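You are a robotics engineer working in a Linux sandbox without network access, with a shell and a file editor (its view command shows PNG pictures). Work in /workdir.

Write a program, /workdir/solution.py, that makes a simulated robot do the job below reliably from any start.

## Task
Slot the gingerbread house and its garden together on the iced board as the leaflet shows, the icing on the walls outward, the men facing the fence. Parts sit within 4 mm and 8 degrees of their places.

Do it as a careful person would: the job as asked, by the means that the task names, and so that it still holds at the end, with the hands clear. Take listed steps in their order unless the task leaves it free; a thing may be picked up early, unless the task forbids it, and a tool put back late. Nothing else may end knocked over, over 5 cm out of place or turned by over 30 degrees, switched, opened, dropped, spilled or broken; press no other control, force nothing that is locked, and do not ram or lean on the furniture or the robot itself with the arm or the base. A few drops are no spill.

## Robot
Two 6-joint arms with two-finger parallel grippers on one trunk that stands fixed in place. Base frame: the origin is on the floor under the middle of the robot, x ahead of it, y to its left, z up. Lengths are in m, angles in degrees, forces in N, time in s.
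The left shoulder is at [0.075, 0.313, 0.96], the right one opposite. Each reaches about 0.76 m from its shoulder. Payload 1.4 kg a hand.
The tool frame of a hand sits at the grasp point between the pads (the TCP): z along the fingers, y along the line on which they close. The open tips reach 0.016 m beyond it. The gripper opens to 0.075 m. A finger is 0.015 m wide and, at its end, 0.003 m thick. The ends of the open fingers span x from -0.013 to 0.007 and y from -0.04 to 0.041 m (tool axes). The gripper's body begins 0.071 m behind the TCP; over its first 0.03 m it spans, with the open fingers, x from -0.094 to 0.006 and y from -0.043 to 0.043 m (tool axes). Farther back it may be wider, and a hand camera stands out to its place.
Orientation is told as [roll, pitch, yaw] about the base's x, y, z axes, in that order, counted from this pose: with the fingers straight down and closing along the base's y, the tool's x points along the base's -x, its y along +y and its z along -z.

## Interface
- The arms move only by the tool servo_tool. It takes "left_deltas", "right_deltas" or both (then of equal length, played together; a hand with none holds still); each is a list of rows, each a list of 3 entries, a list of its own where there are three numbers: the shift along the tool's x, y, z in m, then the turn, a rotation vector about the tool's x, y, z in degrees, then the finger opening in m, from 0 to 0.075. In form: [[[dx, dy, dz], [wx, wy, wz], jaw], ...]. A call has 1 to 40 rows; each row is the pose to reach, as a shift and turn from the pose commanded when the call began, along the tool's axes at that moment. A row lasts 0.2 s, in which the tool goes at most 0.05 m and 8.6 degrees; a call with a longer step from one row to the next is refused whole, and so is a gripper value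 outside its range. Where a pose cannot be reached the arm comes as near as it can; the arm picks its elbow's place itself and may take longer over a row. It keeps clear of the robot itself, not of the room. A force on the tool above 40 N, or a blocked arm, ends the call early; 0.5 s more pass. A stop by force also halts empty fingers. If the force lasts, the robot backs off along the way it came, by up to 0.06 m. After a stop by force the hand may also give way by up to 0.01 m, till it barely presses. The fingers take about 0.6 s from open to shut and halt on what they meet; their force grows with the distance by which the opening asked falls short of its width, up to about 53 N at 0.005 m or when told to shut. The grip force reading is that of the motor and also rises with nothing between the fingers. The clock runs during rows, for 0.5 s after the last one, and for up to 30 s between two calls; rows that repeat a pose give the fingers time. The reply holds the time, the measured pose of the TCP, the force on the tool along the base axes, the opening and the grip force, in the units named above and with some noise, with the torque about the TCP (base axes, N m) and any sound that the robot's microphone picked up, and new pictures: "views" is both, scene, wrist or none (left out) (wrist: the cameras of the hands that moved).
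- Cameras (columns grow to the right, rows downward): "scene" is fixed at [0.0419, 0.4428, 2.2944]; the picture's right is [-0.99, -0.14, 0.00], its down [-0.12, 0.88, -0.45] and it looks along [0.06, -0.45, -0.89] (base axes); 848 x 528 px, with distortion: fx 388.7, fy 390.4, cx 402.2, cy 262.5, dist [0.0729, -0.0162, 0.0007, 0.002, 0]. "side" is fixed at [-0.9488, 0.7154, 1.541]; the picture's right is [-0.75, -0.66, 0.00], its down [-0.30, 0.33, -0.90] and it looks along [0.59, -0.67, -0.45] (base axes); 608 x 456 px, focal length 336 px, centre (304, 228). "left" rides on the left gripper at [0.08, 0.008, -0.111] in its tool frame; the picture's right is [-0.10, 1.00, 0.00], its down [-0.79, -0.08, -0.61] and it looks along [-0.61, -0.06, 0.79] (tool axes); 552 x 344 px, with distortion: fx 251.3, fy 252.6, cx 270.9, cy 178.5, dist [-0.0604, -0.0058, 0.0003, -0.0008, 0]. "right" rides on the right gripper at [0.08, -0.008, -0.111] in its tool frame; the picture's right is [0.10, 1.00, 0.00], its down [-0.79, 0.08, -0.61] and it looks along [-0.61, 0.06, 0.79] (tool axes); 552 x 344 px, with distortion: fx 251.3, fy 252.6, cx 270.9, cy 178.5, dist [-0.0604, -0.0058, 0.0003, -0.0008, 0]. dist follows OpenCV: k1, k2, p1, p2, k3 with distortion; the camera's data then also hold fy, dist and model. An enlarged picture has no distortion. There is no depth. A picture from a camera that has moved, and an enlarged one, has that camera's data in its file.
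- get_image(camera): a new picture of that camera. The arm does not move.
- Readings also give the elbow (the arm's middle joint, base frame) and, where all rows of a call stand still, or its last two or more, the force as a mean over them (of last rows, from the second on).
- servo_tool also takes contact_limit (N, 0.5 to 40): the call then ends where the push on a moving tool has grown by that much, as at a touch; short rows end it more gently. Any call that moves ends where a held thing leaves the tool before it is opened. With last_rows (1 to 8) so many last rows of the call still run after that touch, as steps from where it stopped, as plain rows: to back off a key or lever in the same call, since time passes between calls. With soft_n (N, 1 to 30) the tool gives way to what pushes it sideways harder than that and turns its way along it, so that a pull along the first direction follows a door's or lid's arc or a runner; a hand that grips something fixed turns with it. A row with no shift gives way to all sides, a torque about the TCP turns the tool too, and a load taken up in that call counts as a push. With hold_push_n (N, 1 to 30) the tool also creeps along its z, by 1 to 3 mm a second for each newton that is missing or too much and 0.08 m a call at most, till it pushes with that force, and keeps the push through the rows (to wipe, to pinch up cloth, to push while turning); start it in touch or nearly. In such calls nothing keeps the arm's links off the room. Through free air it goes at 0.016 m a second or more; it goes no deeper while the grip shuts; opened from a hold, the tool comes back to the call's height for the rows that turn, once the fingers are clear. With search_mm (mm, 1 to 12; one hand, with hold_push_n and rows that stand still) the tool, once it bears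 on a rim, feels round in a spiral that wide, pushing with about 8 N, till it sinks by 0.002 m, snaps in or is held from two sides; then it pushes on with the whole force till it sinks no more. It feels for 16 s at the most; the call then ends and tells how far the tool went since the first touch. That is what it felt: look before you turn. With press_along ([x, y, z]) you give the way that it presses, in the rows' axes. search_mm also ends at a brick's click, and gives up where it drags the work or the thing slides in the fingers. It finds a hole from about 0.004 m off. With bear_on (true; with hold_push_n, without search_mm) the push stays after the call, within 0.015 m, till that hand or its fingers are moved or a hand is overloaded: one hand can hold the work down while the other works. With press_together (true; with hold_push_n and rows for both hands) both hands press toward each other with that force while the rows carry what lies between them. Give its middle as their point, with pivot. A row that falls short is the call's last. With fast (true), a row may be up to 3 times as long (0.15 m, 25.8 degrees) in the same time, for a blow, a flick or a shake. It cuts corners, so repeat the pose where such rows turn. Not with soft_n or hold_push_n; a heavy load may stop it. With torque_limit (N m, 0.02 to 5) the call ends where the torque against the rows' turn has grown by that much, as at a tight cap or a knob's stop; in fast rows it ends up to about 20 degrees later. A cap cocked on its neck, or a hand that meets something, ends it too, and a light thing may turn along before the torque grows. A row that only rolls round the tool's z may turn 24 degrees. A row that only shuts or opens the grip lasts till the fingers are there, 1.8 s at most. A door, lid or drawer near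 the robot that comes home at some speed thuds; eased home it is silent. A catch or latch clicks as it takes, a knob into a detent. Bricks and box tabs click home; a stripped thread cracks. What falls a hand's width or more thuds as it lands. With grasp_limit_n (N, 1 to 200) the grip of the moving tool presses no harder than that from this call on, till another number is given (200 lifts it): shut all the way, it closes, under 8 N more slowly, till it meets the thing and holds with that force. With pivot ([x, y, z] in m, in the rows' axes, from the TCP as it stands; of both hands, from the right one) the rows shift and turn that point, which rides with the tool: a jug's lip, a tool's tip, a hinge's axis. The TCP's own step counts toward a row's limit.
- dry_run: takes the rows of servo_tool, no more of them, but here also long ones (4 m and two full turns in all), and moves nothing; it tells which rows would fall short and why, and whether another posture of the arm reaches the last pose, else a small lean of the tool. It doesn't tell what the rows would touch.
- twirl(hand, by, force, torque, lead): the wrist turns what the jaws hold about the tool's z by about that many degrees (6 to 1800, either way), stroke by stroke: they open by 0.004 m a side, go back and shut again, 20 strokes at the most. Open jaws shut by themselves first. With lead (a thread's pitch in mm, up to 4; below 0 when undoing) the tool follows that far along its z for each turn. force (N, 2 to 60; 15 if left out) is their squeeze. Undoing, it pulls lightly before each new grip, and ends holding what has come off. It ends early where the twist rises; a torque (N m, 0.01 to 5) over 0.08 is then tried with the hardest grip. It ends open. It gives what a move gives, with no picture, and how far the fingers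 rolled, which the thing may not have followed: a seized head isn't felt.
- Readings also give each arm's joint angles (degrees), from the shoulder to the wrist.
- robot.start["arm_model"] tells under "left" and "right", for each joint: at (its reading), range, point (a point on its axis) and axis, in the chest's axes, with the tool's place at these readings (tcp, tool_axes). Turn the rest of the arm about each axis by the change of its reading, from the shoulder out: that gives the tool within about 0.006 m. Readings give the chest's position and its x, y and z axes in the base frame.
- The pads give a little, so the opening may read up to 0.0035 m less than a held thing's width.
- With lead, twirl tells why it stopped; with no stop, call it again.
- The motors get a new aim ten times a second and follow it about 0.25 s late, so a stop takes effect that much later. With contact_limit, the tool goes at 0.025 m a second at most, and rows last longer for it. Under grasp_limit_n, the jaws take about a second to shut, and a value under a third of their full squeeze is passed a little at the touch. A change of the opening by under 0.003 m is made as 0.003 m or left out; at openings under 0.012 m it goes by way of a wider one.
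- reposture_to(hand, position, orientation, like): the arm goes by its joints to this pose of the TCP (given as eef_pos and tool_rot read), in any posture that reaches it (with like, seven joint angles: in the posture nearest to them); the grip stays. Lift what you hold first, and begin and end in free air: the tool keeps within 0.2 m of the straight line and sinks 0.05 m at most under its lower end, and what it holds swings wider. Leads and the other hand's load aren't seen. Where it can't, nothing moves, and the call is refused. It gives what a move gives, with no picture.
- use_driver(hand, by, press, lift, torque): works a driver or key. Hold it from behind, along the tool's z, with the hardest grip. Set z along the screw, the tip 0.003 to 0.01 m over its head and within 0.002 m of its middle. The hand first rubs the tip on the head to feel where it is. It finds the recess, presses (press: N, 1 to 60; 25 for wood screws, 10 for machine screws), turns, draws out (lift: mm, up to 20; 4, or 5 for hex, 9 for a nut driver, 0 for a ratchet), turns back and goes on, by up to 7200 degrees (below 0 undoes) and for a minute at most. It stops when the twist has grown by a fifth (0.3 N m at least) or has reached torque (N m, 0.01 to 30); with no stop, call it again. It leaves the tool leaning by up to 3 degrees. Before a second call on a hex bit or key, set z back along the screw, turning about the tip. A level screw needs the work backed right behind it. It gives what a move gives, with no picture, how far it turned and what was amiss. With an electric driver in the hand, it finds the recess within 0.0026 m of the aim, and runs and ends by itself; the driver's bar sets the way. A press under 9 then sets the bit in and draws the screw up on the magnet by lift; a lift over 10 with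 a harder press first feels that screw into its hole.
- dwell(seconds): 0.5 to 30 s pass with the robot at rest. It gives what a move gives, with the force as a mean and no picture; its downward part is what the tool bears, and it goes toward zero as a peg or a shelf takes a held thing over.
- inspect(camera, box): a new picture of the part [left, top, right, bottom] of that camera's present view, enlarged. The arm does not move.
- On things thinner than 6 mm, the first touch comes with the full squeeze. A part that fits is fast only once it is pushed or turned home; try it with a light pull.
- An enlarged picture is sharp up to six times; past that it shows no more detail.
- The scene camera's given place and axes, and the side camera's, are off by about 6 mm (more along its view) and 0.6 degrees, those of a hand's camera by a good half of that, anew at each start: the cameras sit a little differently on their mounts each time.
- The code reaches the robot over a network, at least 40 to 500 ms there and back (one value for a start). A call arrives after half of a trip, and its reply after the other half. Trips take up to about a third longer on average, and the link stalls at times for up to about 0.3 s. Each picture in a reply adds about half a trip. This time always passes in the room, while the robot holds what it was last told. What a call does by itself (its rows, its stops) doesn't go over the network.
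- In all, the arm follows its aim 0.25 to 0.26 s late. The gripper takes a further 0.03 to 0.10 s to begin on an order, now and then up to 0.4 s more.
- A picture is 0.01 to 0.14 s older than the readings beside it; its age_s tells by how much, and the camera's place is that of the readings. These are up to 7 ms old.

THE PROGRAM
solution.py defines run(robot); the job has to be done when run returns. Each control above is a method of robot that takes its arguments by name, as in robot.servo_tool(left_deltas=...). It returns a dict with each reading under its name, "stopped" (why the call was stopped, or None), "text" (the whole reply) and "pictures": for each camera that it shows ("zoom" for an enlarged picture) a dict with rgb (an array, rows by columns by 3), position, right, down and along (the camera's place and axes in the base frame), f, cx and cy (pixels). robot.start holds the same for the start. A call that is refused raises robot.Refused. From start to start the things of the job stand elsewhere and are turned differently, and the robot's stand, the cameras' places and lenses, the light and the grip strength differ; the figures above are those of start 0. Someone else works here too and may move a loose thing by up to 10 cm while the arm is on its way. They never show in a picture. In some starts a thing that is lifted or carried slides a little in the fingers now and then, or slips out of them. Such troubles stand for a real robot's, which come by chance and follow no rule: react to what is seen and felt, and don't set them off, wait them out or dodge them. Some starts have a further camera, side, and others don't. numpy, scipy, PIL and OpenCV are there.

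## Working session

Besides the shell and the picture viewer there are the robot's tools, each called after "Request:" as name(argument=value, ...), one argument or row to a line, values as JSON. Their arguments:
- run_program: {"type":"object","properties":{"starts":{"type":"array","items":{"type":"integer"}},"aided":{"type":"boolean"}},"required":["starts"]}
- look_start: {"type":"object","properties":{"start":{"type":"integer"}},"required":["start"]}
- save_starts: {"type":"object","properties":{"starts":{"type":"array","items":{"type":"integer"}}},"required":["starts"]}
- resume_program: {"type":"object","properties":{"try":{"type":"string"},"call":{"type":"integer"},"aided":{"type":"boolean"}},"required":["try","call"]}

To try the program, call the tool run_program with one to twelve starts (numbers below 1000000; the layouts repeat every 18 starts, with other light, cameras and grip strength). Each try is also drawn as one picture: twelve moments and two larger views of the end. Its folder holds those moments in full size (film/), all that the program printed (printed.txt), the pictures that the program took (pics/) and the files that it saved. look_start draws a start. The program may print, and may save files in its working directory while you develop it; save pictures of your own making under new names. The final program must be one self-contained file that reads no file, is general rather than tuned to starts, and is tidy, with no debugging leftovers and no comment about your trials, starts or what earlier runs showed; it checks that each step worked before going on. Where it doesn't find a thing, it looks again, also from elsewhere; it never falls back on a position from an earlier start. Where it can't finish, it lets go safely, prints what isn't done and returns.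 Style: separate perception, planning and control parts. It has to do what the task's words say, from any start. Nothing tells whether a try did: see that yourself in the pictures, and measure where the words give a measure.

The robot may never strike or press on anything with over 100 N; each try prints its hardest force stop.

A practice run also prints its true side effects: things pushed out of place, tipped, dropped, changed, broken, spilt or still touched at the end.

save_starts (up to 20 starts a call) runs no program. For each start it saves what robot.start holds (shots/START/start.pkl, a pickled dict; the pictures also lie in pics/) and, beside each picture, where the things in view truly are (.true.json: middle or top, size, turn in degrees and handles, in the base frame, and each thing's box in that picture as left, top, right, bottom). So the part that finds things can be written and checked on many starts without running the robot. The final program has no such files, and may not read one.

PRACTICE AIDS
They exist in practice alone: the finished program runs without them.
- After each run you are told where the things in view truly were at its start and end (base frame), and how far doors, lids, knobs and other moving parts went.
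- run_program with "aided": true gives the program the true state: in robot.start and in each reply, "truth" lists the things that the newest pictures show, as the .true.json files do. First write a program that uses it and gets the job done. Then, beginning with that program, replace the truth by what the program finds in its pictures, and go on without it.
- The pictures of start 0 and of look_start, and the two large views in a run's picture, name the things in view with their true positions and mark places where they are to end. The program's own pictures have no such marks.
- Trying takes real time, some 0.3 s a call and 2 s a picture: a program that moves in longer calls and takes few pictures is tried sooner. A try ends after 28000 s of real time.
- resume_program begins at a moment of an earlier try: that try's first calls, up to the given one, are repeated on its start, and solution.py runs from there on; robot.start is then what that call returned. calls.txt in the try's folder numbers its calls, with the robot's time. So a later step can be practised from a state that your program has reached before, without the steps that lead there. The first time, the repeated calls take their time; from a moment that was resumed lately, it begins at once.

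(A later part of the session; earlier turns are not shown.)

View /workdir/v/scenes0.png

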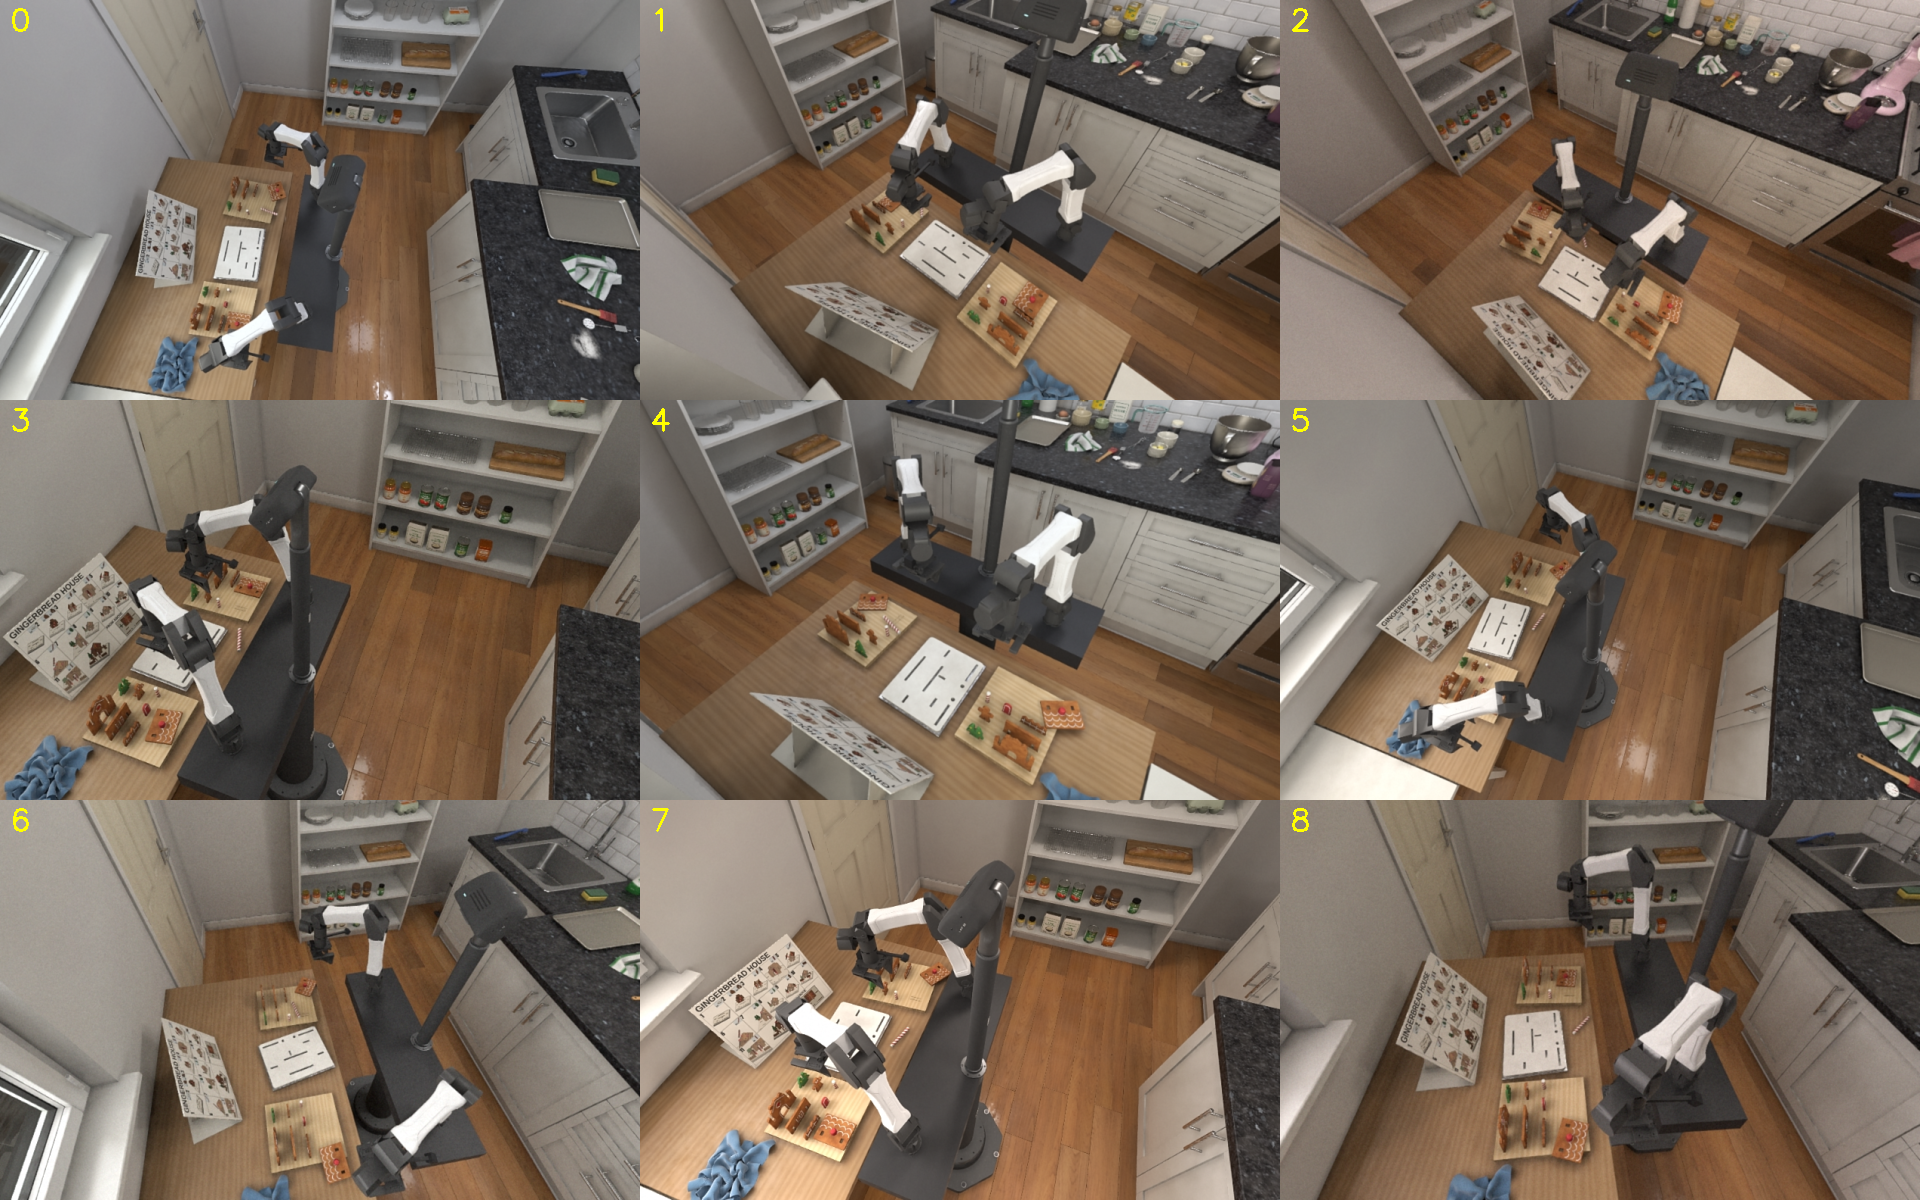

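View /workdir/v/scenes1.png

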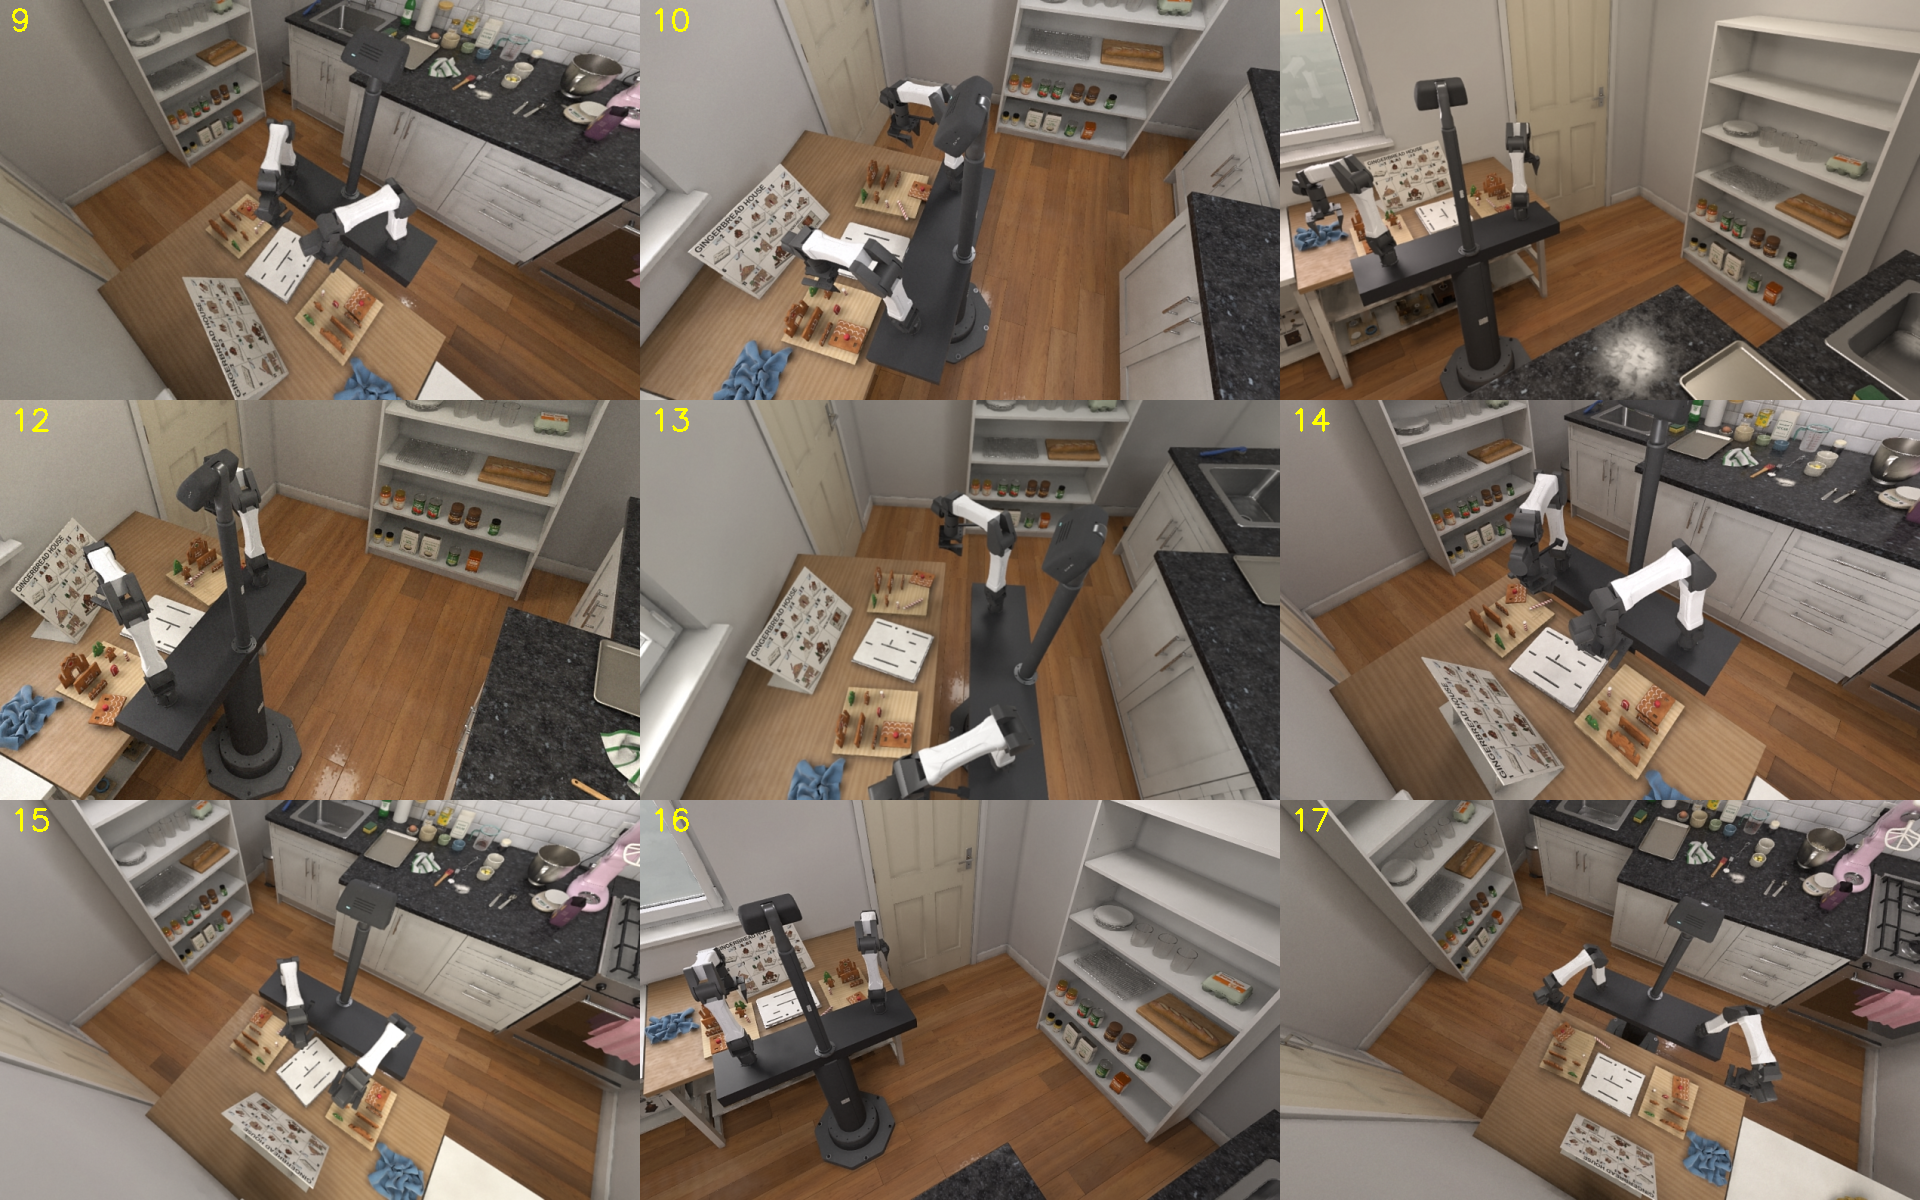

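```bash
cd /workdir; cat > /tmp/a.py <<'E'
import pickle, json, glob, numpy as np, cv2
for i in range(18):
    s=pickle.load(open(f'shots/{i}/start.pkl','rb'))
    t=json.load(open(f'shots/{i}/pics/000_scene.true.json'))['things']
    d={}
    for x in t: d.setdefault(x['name'],[]).append(x)
    f=lambda n:' '.join('(%.3f %.3f %d%s)'%(x['centre'][0],x['centre'][1],x['yaw'],' T%d'%x['tilt'] if x['tilt'] else '') for x in d.get(n,[]))
    print(i,len(t),'B',f('iced cake board'),'DG',f('door gable'),'WG',f('window gable'),'R',f('gingerbread roof'), 'cam',np.round(s['pictures']['scene']['position'],2), s['pictures']['scene']['f'], 'side' in s['pictures'], s['chest position'][2], d['iced cake board'][0]['foot_top_z'])
E
python3 /tmp/a.py
```

```text
0 16 B (0.447 0.038 -87) DG (0.564 0.375 -90) WG (0.561 -0.329 -94) R (0.374 0.375 -90) (0.322 -0.351 27) cam [0.04 0.44 2.29] 388.7 True 0.96 [0.74, 0.764]
1 16 B (0.384 -0.027 -88) DG (0.514 0.325 -90) WG (0.512 -0.389 -89) R (0.324 0.325 -90) (0.323 -0.391 -89) cam [0.89 0.38 1.88] 424.1 True 0.9601 [0.74, 0.764]
2 16 B (0.404 0.038 -85) DG (0.464 0.375 -90) WG (0.444 -0.312 -80) R (0.268 0.428 101) (0.223 -0.345 11) cam [0.75 0.3  2.03] 374.2 True 0.9598 [0.74, 0.764]
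3 16 B (0.433 -0.010 -93) DG (0.514 0.325 -90) WG (0.510 -0.367 -88) R (0.321 0.281 -168) (0.320 -0.372 -88) cam [-0.38  0.84  2.21] 656.1 True 0.9601 [0.74, 0.764]
4 16 B (0.428 0.060 180) DG (0.514 0.375 -90) WG (0.474 -0.327 -92) R (0.315 0.446 33) (0.270 -0.340 34) cam [0.97 0.44 1.78] 483.8 True 0.9601 [0.74, 0.764]
5 16 B (0.444 -0.012 -85) DG (0.514 0.325 -90) WG (0.514 -0.368 -91) R (0.324 0.325 -90) (0.277 -0.430 150) cam [-0.15  0.41  2.21] 411.1 True 0.9599 [0.74, 0.764]
6 16 B (0.484 -0.084 12) DG (0.614 0.275 -90) WG (0.595 -0.415 -91) R (0.416 0.360 5 T15) (0.363 -0.470 148) cam [0.57 0.6  2.02] 410.6 True 0.96 [0.74, 0.764]
7 16 B (0.456 -0.011 -89) DG (0.514 0.325 -90) WG (0.486 -0.367 -85) R (0.324 0.325 -90) (0.254 -0.424 150) cam [-0.15  0.58  1.99] 485.5 True 0.9601 [0.74, 0.764]
8 16 B (0.541 0.041 -86) DG (0.614 0.375 -90) WG (0.580 -0.326 -94) R (0.418 0.415 162) (0.397 -0.304 171) cam [0.42 0.79 1.74] 417.7 True 0.9601 [0.74, 0.764]
9 16 B (0.396 -0.035 -172) DG (0.514 0.325 -90) WG (0.499 -0.366 -89) R (0.324 0.325 -90) (0.310 -0.358 -173) cam [0.72 0.37 1.94] 366.1 True 0.9599 [0.74, 0.764]
10 16 B (0.332 0.061 180) DG (0.464 0.375 -90) WG (0.467 -0.300 -87) R (0.274 0.375 -90) (0.225 -0.294 88) cam [-0.13  0.58  2.06] 460.0 True 0.96 [0.74, 0.764]
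11 16 B (0.463 -0.032 -179) DG (0.564 0.325 -90) WG (0.563 -0.355 -91) R (0.374 0.325 -90) (0.326 -0.336 9) cam [-1.55  0.39  1.96] 554.1 True 0.9601 [0.74, 0.764]
12 16 B (0.328 -0.015 -178) DG (0.464 0.325 -90) WG (0.442 -0.391 -104) R (0.270 0.382 -162) (0.225 -0.408 172) cam [-0.73  0.87  2.24] 652.5 True 0.9601 [0.74, 0.764]
13 16 B (0.493 -0.126 -16) DG (0.614 0.225 -90) WG (0.619 -0.468 -90) R (0.424 0.225 -90) (0.411 -0.519 76) cam [0.24 0.54 2.04] 434.4 True 0.9601 [0.74, 0.764]
14 16 B (0.376 -0.021 -82) DG (0.464 0.325 -90) WG (0.464 -0.365 -90) R (0.274 0.325 -90) (0.245 -0.411 136) cam [0.78 0.44 1.76] 412.2 True 0.9601 [0.74, 0.764]
15 16 B (0.343 0.038 -14) DG (0.464 0.375 -90) WG (0.455 -0.319 -91) R (0.274 0.375 -90) (0.252 -0.359 -90) cam [0.68 0.21 2.12] 352.7 True 0.9599 [0.74, 0.764]
16 16 B (0.443 0.089 -87) DG (0.514 0.425 -90) WG (0.513 -0.262 -89) R (0.324 0.425 -90) (0.273 -0.244 101) cam [-1.16 -0.01  2.15] 474.9 True 0.96 [0.74, 0.764]
17 16 B (0.503 -0.016 -90) DG (0.564 0.325 -90) WG (0.574 -0.350 -87) R (0.367 0.317 105) (0.375 -0.393 65) cam [ 0.78 -0.06  2.33] 366.1 True 0.96 [0.74, 0.764]
```

```bash
cd /workdir; cat > solution.py <<'E'
import numpy as np, cv2, json
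from scipy.spatial.transform import Rotation as Rot
R0=np.diag([-1.,1,-1])
def rot_of(rpy): return Rot.from_euler('xyz',rpy,degrees=True).as_matrix()@R0
def rpy_of(R): return Rot.from_matrix(R@R0.T).as_euler('xyz',degrees=True)
def save(n,p): cv2.imwrite(n+'.png',p['rgb'][:,:,::-1])
def run(robot):
    s=robot.start
    print([m for m in dir(robot) if not m.startswith('_')])
    print(json.dumps(s.get('truth'))[:6000])
    r=robot.reposture_to(hand='left',position=[0.42,0.05,1.0],orientation=[0,-30,0])
    print(r['text'])
    r=robot.get_image(camera='left'); print(r['text']); save('l0',r['pictures']['left'])
    print(json.dumps(r.get('truth'))[:3000])
    r=robot.reposture_to(hand='left',position=[0.45,0.08,0.98],orientation=[0,-10,0])
    r=robot.get_image(camera='left'); save('l1',r['pictures']['left'])
    r=robot.reposture_to(hand='left',position=[0.3,0.45,1.0],orientation=[0,0,0])
    r=robot.inspect(camera='scene',box=[170,245,280,385]); print(r['text']); save('z0',r['pictures']['zoom'])
    print({k:(v if k!='rgb' else v.shape) for k,v in r['pictures']['zoom'].items()})
    r=robot.inspect(camera='scene',box=[275,290,360,380]); save('z1',r['pictures']['zoom'])
    print({k:(v if k!='rgb' else v.shape) for k,v in r['pictures']['zoom'].items()})
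    r=robot.inspect(camera='scene',box=[290,220,390,300]); save('z2',r['pictures']['zoom'])
    print({k:(v if k!='rgb' else v.shape) for k,v in r['pictures']['zoom'].items()})
E
```

```text
(no output)
```

Request:
run_program(
  starts=[0],
  aided=true,
)

```text
start 0: the program ran to its end; ended at 7 s after 8 calls; force stops 0; side effects: none; picture: runs/003_start0/film.png
truly, at the start (base frame, m): iced cake board middle [0.447, 0.038, 0.752], turned -87.0 degrees; door gable middle [0.564, 0.375, 0.807], turned -90.0 degrees; window gable middle [0.561, -0.329, 0.807], turned -94.0 degrees; gingerbread wall middle [0.504, 0.375, 0.781], turned -90.0 degrees; gingerbread wall middle [0.501, -0.325, 0.781], turned -94.0 degrees; gingerbread door middle [0.449, 0.305, 0.774], turned -90.0 degrees; short tree biscuit middle [0.564, 0.26, 0.779], turned -90.0 degrees; tall tree biscuit middle [0.569, -0.214, 0.788], turned -94.0 degrees; gingerbread man middle [0.504, 0.26, 0.784], turned -90.0 degrees; gingerbread man middle [0.509, -0.21, 0.784], turned -94.0 degrees; gingerbread fence middle [0.449, 0.39, 0.768], turned -90.0 degrees; gingerbread fence middle [0.445, -0.336, 0.768], turned -94.0 degrees; short peppermint stick middle [0.449, 0.24, 0.775], turned -90.0 degrees; short peppermint stick middle [0.455, -0.186, 0.775], turned -94.0 degrees; gingerbread roof middle [0.374, 0.375, 0.769], turned -90.0 degrees; gingerbread roof middle [0.322, -0.351, 0.769], turned 27.0 degrees
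truly, at the end (base frame, m): iced cake board middle [0.447, 0.038, 0.752], turned -87.0 degrees; door gable middle [0.564, 0.375, 0.807], turned -90.0 degrees; window gable middle [0.561, -0.329, 0.807], turned -94.0 degrees; gingerbread wall middle [0.504, 0.375, 0.781], turned -90.0 degrees; gingerbread wall middle [0.501, -0.325, 0.781], turned -94.0 degrees; gingerbread door middle [0.449, 0.305, 0.774], turned -90.0 degrees; short tree biscuit middle [0.564, 0.26, 0.779], turned -90.0 degrees; tall tree biscuit middle [0.569, -0.214, 0.788], turned -94.0 degrees; gingerbread man middle [0.504, 0.26, 0.784], turned -90.0 degrees; gingerbread man middle [0.509, -0.21, 0.784], turned -94.0 degrees; gingerbread fence middle [0.449, 0.39, 0.768], turned -90.0 degrees; gingerbread fence middle [0.445, -0.336, 0.768], turned -94.0 degrees; short peppermint stick middle [0.449, 0.24, 0.775], turned -90.0 degrees; short peppermint stick middle [0.455, -0.186, 0.775], turned -94.0 degrees; gingerbread roof middle [0.374, 0.375, 0.769], turned -90.0 degrees; gingerbread roof middle [0.322, -0.351, 0.769], turned 27.0 degrees
, "foot_top_z": [0.745, 0.817]}, {"name": "gingerbread door", "centre": [0.449, 0.305, 0.774], "size": [0.025, 0.007, 0.057], "yaw": -90.0, "tilt": 0, "foot_top_z": [0.745, 0.802]}, {"name": "short tree biscuit", "centre": [0.564, 0.26, 0.779], "size": [0.056, 0.007, 0.068], "yaw": -90.0, "tilt": 0, "foot_top_z": [0.745, 0.813]}, {"name": "tall tree biscuit", "centre": [0.569, -0.214, 0.788], "size": [0.056, 0.007, 0.086], "yaw": -94.0, "tilt": 0, "foot_top_z": [0.745, 0.831]}, {"name": "gingerbread man", "centre": [0.504, 0.26, 0.784], "size": [0.05, 0.007, 0.078], "yaw": -90.0, "tilt": 0, "foot_top_z": [0.745, 0.823]}, {"name": "gingerbread man", "centre":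 [0.509, -0.21, 0.784], "size": [0.05, 0.007, 0.078], "yaw": -94.0, "tilt": 0, "foot_top_z": [0.745, 0.823]}, {"name": "gingerbread fence", "centre": [0.449, 0.39, 0.768], "size": [0.076, 0.007, 0.046], "yaw": -90.0, "tilt": 0, "foot_top_z": [0.745, 0.791]}, {"name": "gingerbread fence", "centre": [0.445, -0.336, 0.768], "size": [0.076, 0.007, 0.046], "yaw": -94.0, "tilt": 0, "foot_top_z": [0.745, 0.791]}, {"name": "short peppermint stick", "centre": [0.449, 0.24, 0.775], "size": [0.012, 0.012, 0.06], "yaw": -90.0, "tilt": 0, "foot_top_z": [0.745, 0.805]}, {"name": "short peppermint stick", "centre": [0.455, -0.186, 0.775], "size": [0.012, 0.012, 0.06], "yaw": -94.0, "tilt": 0, "foot_top_z": [0.745, 0.805]}, {"name": "gingerbread roof", "centre": [0.374, 0.375, 0.769], "size": [0.086, 0.112, 0.025], "yaw": -90.0, "tilt": 0, "foot_top_z": [0.757, 0.782]}, {"name": "gingerbread roof", "centre": [0.322, -0.351, 0.769], "size": [0.086, 0.112, 0.025], "yaw": 27.0, "tilt": 0, "foot_top_z": [0.757, 0.782]}]
3.82 times; it has an f, cx and cy of its own
{'position': array([0.0419, 0.4428, 2.2944]), 'right': array([-0.9901, -0.1403,  0.    ]), 'down': array([-0.125 ,  0.8824, -0.4536]), 'along': array([ 0.0636, -0.4491, -0.8912]), 'f': 1486.3, 'cx': 1090.3, 'cy': 66.3, 'age_s': 0.025, 'rgb': (527, 848, 3)}
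{'position': array([0.0419, 0.4428, 2.2944]), 'right': array([-0.9901, -0.1403,  0.    ]), 'down': array([-0.125 ,  0.8824, -0.4536]), 'along': array([ 0.0636, -0.4491, -0.8912]), 'f': 2302.0, 'cx': 922.7, 'cy': -160.9, 'age_s': 0.027, 'rgb': (527, 848, 3)}
{'position': array([0.0419, 0.4428, 2.2944]), 'right': array([-0.9901, -0.1403,  0.    ]), 'down': array([-0.125 ,  0.8824, -0.4536]), 'along': array([ 0.0636, -0.4491, -0.8912]), 'f': 2574.0, 'cx': 834.2, 'cy': 279.9, 'age_s': 0.022, 'rgb': (527, 848, 3)}
```

```bash
cd /workdir; ls -R runs/003_start0; cat runs/003_start0/calls.txt; cut -c1-700 runs/003_start0/printed.txt
```

```text
runs/003_start0:
calls.txt
film
film.png
l0.png
l1.png
pics
printed.txt
solution.py
z0.png
z1.png
z2.png

runs/003_start0/film:
00_0s.png
01_0s.png
02_0s.png
03_5s.png
04_5s.png
05_5s.png
06_5s.png
07_5s.png
08_5s.png
09_7s.png
10_7s.png
11_7s.png

runs/003_start0/pics:
000_left.json
000_left.png
000_right.json
000_right.png
000_scene.json
000_scene.png
000_side.json
000_side.png
002_left.json
002_left.png
004_left.json
004_left.png
007_zoom.json
007_zoom.png
008_zoom.json
008_zoom.png
009_zoom.json
009_zoom.png
1 1.8 s reposture_to
2 2.0 s get_image
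3 3.5 s reposture_to
4 3.8 s get_image
5 5.4 s reposture_to
6 5.7 s inspect
7 6.0 s inspect
8 6.5 s inspect
['Refused', 'start']
[{"name": "iced cake board", "centre": [0.447, 0.038, 0.752], "size": [0.29, 0.23, 0.024], "yaw": -87.0, "tilt": 0, "foot_top_z": [0.74, 0.764]}, {"name": "door gable", "centre": [0.564, 0.375, 0.807], "size": [0.112, 0.007, 0.125], "yaw": -90.0, "tilt": 0, "foot_top_z": [0.745, 0.87]}, {"name": "window gable", "centre": [0.561, -0.329, 0.807], "size": [0.112, 0.007, 0.125], "yaw": -94.0, "tilt": 0, "foot_top_z": [0.745, 0.87]}, {"name": "gingerbread wall", "centre": [0.504, 0.375, 0.781], "size": [0.104, 0.007, 0.072], "yaw": -90.0, "tilt": 0, "foot_top_z": [0.745, 0.817]}, {"name": "gingerbread wall", "centre": [0.501, -0.325, 0.781], "size": [0.104, 0.007, 0.072], "yaw": -94.0, "tilt": 0,
time_s: 1.8
left_eef_pos: [0.4097, 0.052, 1.0008]
left_tool_rot: [0.6, -28.4, -3.7]
left_ft_force: [-2.7, 2.5, -1.1]
left_torque: [0.03, 0.05, -0.03]
left_grip_width: 0.0751
left_grasp_force: 0.0
left_joint angles: [38.6, 21.2, 0.0, 75.8, 59.4, 106.3, 31.6]
left_elbow: [0.1502, 0.228, 1.2059]
right_eef_pos: [0.2817, -0.4396, 0.9593]
right_tool_rot: [-0.3, 0.6, -0.6]
right_ft_force: [0.6, 0.4, -0.6]
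right_torque: [0.03, 0.02, 0.0]
right_grip_width: 0.0751
right_grasp_force: 0.0
right_joint angles: [-27.5, 6.7, 0.0, 102.3, 71.4, 90.5, -26.9]
right_elbow: [0.1051, -0.323, 1.222]
chest position: [0.0, -0.0001, 0.96]
chest axes: [[1.0, -0.0001, 0.0], [0.0001, 1.0, 0.0], [0.0, 0.0, 1.0]]
taken
[{"name": "iced cake board", "centre": [0.447, 0.038, 0.752], "size": [0.29, 0.23, 0.024], "yaw": -87.0, "tilt": 0, "foot_top_z": [0.74, 0.764]}, {"name": "door gable", "centre": [0.564, 0.375, 0.807], "size": [0.112, 0.007, 0.125], "yaw": -90.0, "tilt": 0, "foot_top_z": [0.745, 0.87]}, {"name": "window gable", "centre": [0.561, -0.329, 0.807], "size": [0.112, 0.007, 0.125], "yaw": -94.0, "tilt": 0, "foot_top_z": [0.745, 0.87]}, {"name": "gingerbread wall", "centre": [0.504, 0.375, 0.781], "size": [0.104, 0.007, 0.072], "yaw": -90.0, "tilt": 0, "foot_top_z": [0.745, 0.817]}, {"name": "gingerbread wall", "centre": [0.501, -0.325, 0.781], "size": [0.104, 0.007, 0.072], "yaw": -94.0, "tilt": 0,
3.82 times; it has an f, cx and cy of its own
{'position': array([0.0419, 0.4428, 2.2944]), 'right': array([-0.9901, -0.1403,  0.    ]), 'down': array([-0.125 ,  0.8824, -0.4536]), 'along': array([ 0.0636, -0.4491, -0.8912]), 'f': 1486.3, 'cx': 1090.3, 'cy': 66.3, 'age_s': 0.025, 'rgb': (527, 848, 3)}
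{'position': array([0.0419, 0.4428, 2.2944]), 'right': array([-0.9901, -0.1403,  0.    ]), 'down': array([-0.125 ,  0.8824, -0.4536]), 'along': array([ 0.0636, -0.4491, -0.8912]), 'f': 2302.0, 'cx': 922.7, 'cy': -160.9, 'age_s': 0.027, 'rgb': (527, 848, 3)}
{'position': array([0.0419, 0.4428, 2.2944]), 'right': array([-0.9901, -0.1403,  0.    ]), 'down': array([-0.125 ,  0.8824, -0.4536]), 'along': array([ 0.0636, -0.4491, -0.8912]), 'f': 2574.0, 'cx': 834.2, 'cy': 279.9, 'age_s': 0.022, 'rgb': (527, 848, 3)}
```

View /workdir/runs/003_start0/film.png

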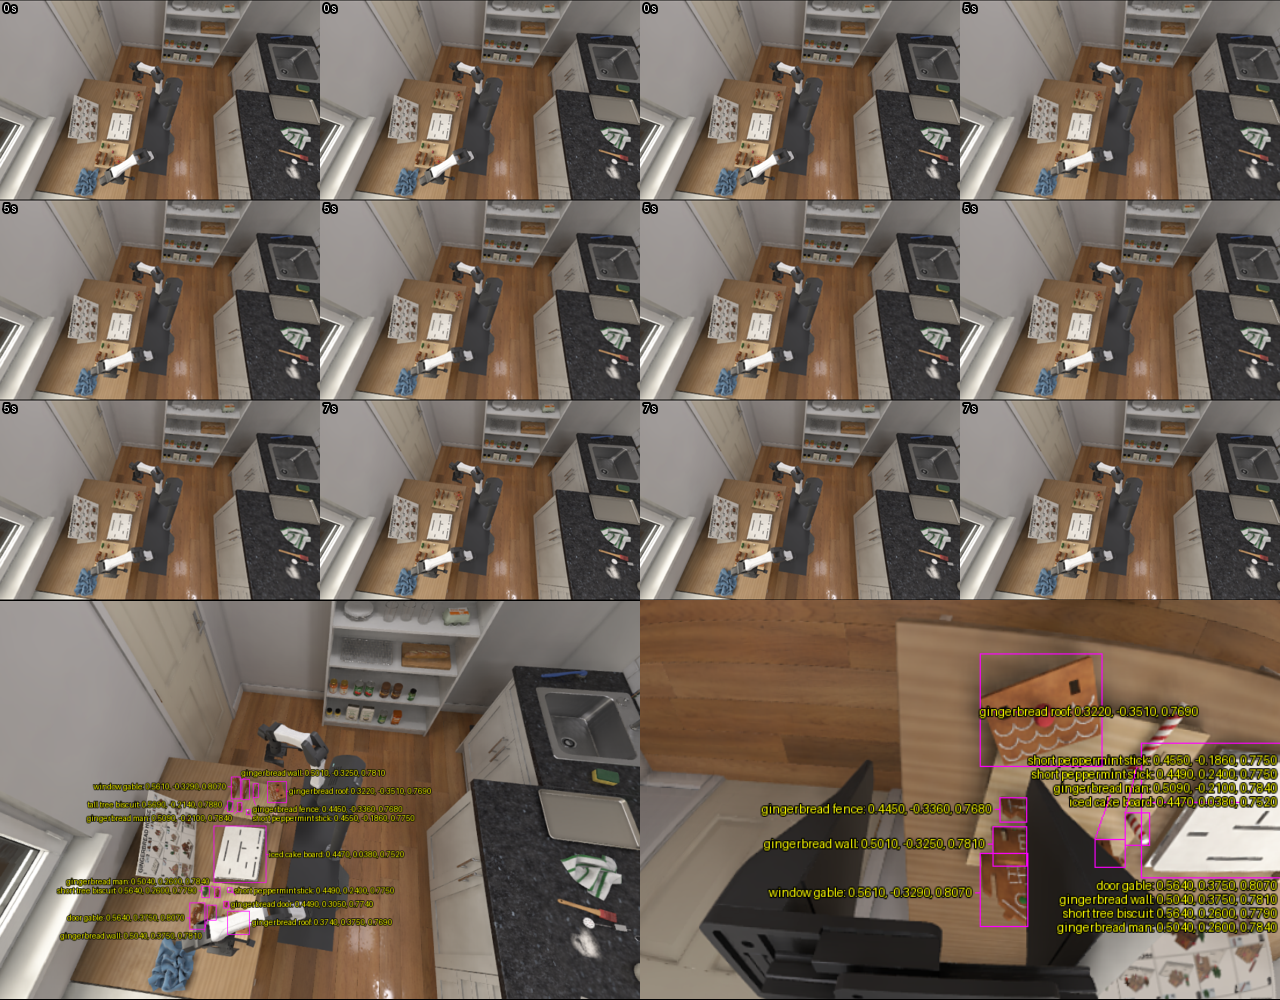

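View /workdir/runs/003_start0/z0.png

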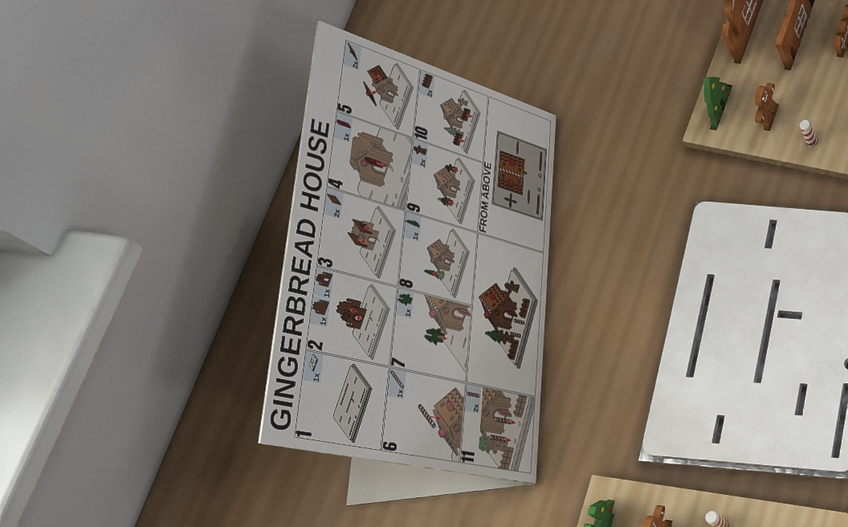

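View /workdir/runs/003_start0/z1.png

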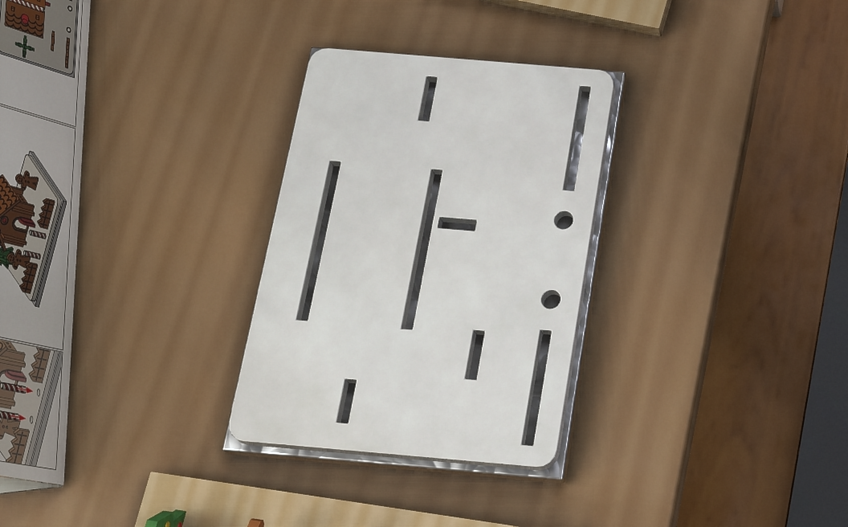

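View /workdir/runs/003_start0/z2.png

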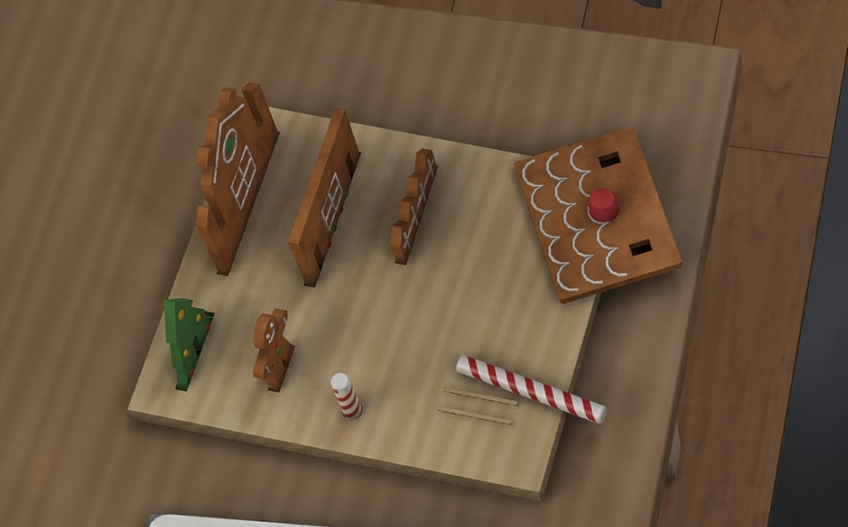

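View /workdir/runs/003_start0/l0.png

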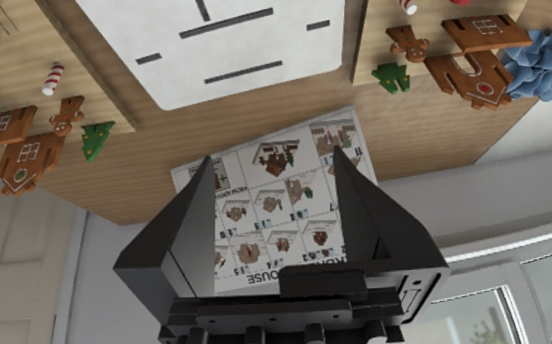

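```bash
cd /workdir; cat > solution.py <<'E'
import numpy as np, cv2, json
def save(n,p): cv2.imwrite(n+'.png',p['rgb'][:,:,::-1])
def run(robot):
    r=robot.reposture_to(hand='left',position=[0.5,0.08,1.12],orientation=[0,-45,0])
    print(r['text'])
    r=robot.get_image(camera='left'); save('l0',r['pictures']['left'])
    k=0
    for y in (0,60,120):
      for x in (130,230,330):
        r=robot.inspect(camera='left',box=[x,y,x+110,y+70]); save('z%d'%k,r['pictures']['zoom']); k+=1
        print(r['text'],{k:(v if k!='rgb' else v.shape) for k,v in r['pictures']['zoom'].items()})
E
```

```text
(no output)
```

Request:
run_program(
  starts=[0],
)

```text
start 0: the program ran to its end; ended at 5 s after 11 calls; force stops 0; side effects: none; picture: runs/004_start0/film.png
truly, at the start (base frame, m): iced cake board middle [0.447, 0.038, 0.752], turned -87.0 degrees; door gable middle [0.564, 0.375, 0.807], turned -90.0 degrees; window gable middle [0.561, -0.329, 0.807], turned -94.0 degrees; gingerbread wall middle [0.504, 0.375, 0.781], turned -90.0 degrees; gingerbread wall middle [0.501, -0.325, 0.781], turned -94.0 degrees; gingerbread door middle [0.449, 0.305, 0.774], turned -90.0 degrees; short tree biscuit middle [0.564, 0.26, 0.779], turned -90.0 degrees; tall tree biscuit middle [0.569, -0.214, 0.788], turned -94.0 degrees; gingerbread man middle [0.504, 0.26, 0.784], turned -90.0 degrees; gingerbread man middle [0.509, -0.21, 0.784], turned -94.0 degrees; gingerbread fence middle [0.449, 0.39, 0.768], turned -90.0 degrees; gingerbread fence middle [0.445, -0.336, 0.768], turned -94.0 degrees; short peppermint stick middle [0.449, 0.24, 0.775], turned -90.0 degrees; short peppermint stick middle [0.455, -0.186, 0.775], turned -94.0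 degrees; gingerbread roof middle [0.374, 0.375, 0.769], turned -90.0 degrees; gingerbread roof middle [0.322, -0.351, 0.769], turned 27.0 degrees
truly, at the end (base frame, m): iced cake board middle [0.447, 0.038, 0.752], turned -87.0 degrees; door gable middle [0.564, 0.375, 0.807], turned -90.0 degrees; window gable middle [0.561, -0.329, 0.807], turned -94.0 degrees; gingerbread wall middle [0.504, 0.375, 0.781], turned -90.0 degrees; gingerbread wall middle [0.501, -0.325, 0.781], turned -94.0 degrees; gingerbread door middle [0.449, 0.305, 0.774], turned -90.0 degrees; short tree biscuit middle [0.564, 0.26, 0.779], turned -90.0 degrees; tall tree biscuit middle [0.569, -0.214, 0.788], turned -94.0 degrees; gingerbread man middle [0.504, 0.26, 0.784], turned -90.0 degrees; gingerbread man middle [0.509, -0.21, 0.784], turned -94.0 degrees; gingerbread fence middle [0.449, 0.39, 0.768], turned -90.0 degrees; gingerbread fence middle [0.445, -0.336, 0.768], turned -94.0 degrees; short peppermint stick middle [0.449, 0.24, 0.775], turned -90.0 degrees; short peppermint stick middle [0.455, -0.186, 0.775], turned -94.0 degrees; gingerbread roof middle [0.374, 0.375, 0.769], turned -90.0 degrees; gingerbread roof middle [0.322, -0.351, 0.769], turned 27.0 degrees
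-0.0841, -0.126 ]), 'f': 1094.1, 'cx': 669.8, 'cy': 822.4, 'age_s': 0.048, 'rgb': (347, 552, 3)}
4.56 times; it has an f, cx and cy of its own {'position': array([0.3622, 0.0894, 1.1445]), 'right': array([0.0899, 0.9939, 0.0635]), 'down': array([ 0.1187, -0.074 ,  0.9902]), 'along': array([ 0.9889, -0.0815, -0.1246]), 'f': 1147.1, 'cx': 207.8, 'cy': 845.6, 'age_s': 0.054, 'rgb': (347, 552, 3)}
4.19 times; it has an f, cx and cy of its own {'position': array([0.3621, 0.0893, 1.1445]), 'right': array([0.0892, 0.9939, 0.0638]), 'down': array([ 0.1184, -0.0741,  0.9902]), 'along': array([ 0.989 , -0.0808, -0.1243]), 'f': 1053.7, 'cx': -234.5, 'cy': 806.5, 'age_s': 0.046, 'rgb': (347, 552, 3)}
4.69 times; it has an f, cx and cy of its own {'position': array([0.3621, 0.0893, 1.1445]), 'right': array([0.089 , 0.9939, 0.0638]), 'down': array([ 0.1184, -0.0741,  0.9902]), 'along': array([ 0.989 , -0.0806, -0.1243]), 'f': 1178.6, 'cx': 691.0, 'cy': 573.4, 'age_s': 0.051, 'rgb': (347, 552, 3)}
4.82 times; it has an f, cx and cy of its own {'position': array([0.3622, 0.0893, 1.1445]), 'right': array([0.089 , 0.9939, 0.0638]), 'down': array([ 0.1184, -0.0741,  0.9902]), 'along': array([ 0.989 , -0.0806, -0.1243]), 'f': 1212.0, 'cx': 205.8, 'cy': 579.8, 'age_s': 0.043, 'rgb': (347, 552, 3)}
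4.59 times; it has an f, cx and cy of its own {'position': array([0.3622, 0.0893, 1.1445]), 'right': array([0.089 , 0.9939, 0.0638]), 'down': array([ 0.1184, -0.0741,  0.9902]), 'along': array([ 0.989 , -0.0805, -0.1243]), 'f': 1152.9, 'cx': -269.0, 'cy': 569.1, 'age_s': 0.025, 'rgb': (347, 552, 3)}
4.86 times; it has an f, cx and cy of its own {'position': array([0.3622, 0.0893, 1.1445]), 'right': array([0.0889, 0.994 , 0.0638]), 'down': array([ 0.1184, -0.0741,  0.9902]), 'along': array([ 0.989 , -0.0805, -0.1243]), 'f': 1220.6, 'cx': 701.5, 'cy': 289.8, 'age_s': 0.041, 'rgb': (347, 552, 3)}
4.94 times; it has an f, cx and cy of its own {'position': array([0.3622, 0.0893, 1.1445]), 'right': array([0.0889, 0.994 , 0.0638]), 'down': array([ 0.1184, -0.0741,  0.9902]), 'along': array([ 0.989 , -0.0804, -0.1243]), 'f': 1240.5, 'cx': 205.4, 'cy': 289.5, 'age_s': 0.046, 'rgb': (347, 552, 3)}
4.75 times; it has an f, cx and cy of its own {'position': array([0.3622, 0.0893, 1.1445]), 'right': array([0.0888, 0.994 , 0.0638]), 'down': array([ 0.1184, -0.0741,  0.9902]), 'along': array([ 0.989 , -0.0804, -0.1243]), 'f': 1193.9, 'cx': -281.8, 'cy': 288.7, 'age_s': 0.052, 'rgb': (347, 552, 3)}
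```

```bash
cd /workdir; python3 -c "
import cv2,numpy as np
d='runs/004_start0/'
z=[cv2.imread(d+'z%d.png'%k) for k in range(9)]
m=np.vstack([np.hstack(z[r*3:r*3+3]) for r in range(3)])
cv2.imwrite('v/leaf.png',m[::-1,::-1])
"
```

```text
(no output)
```

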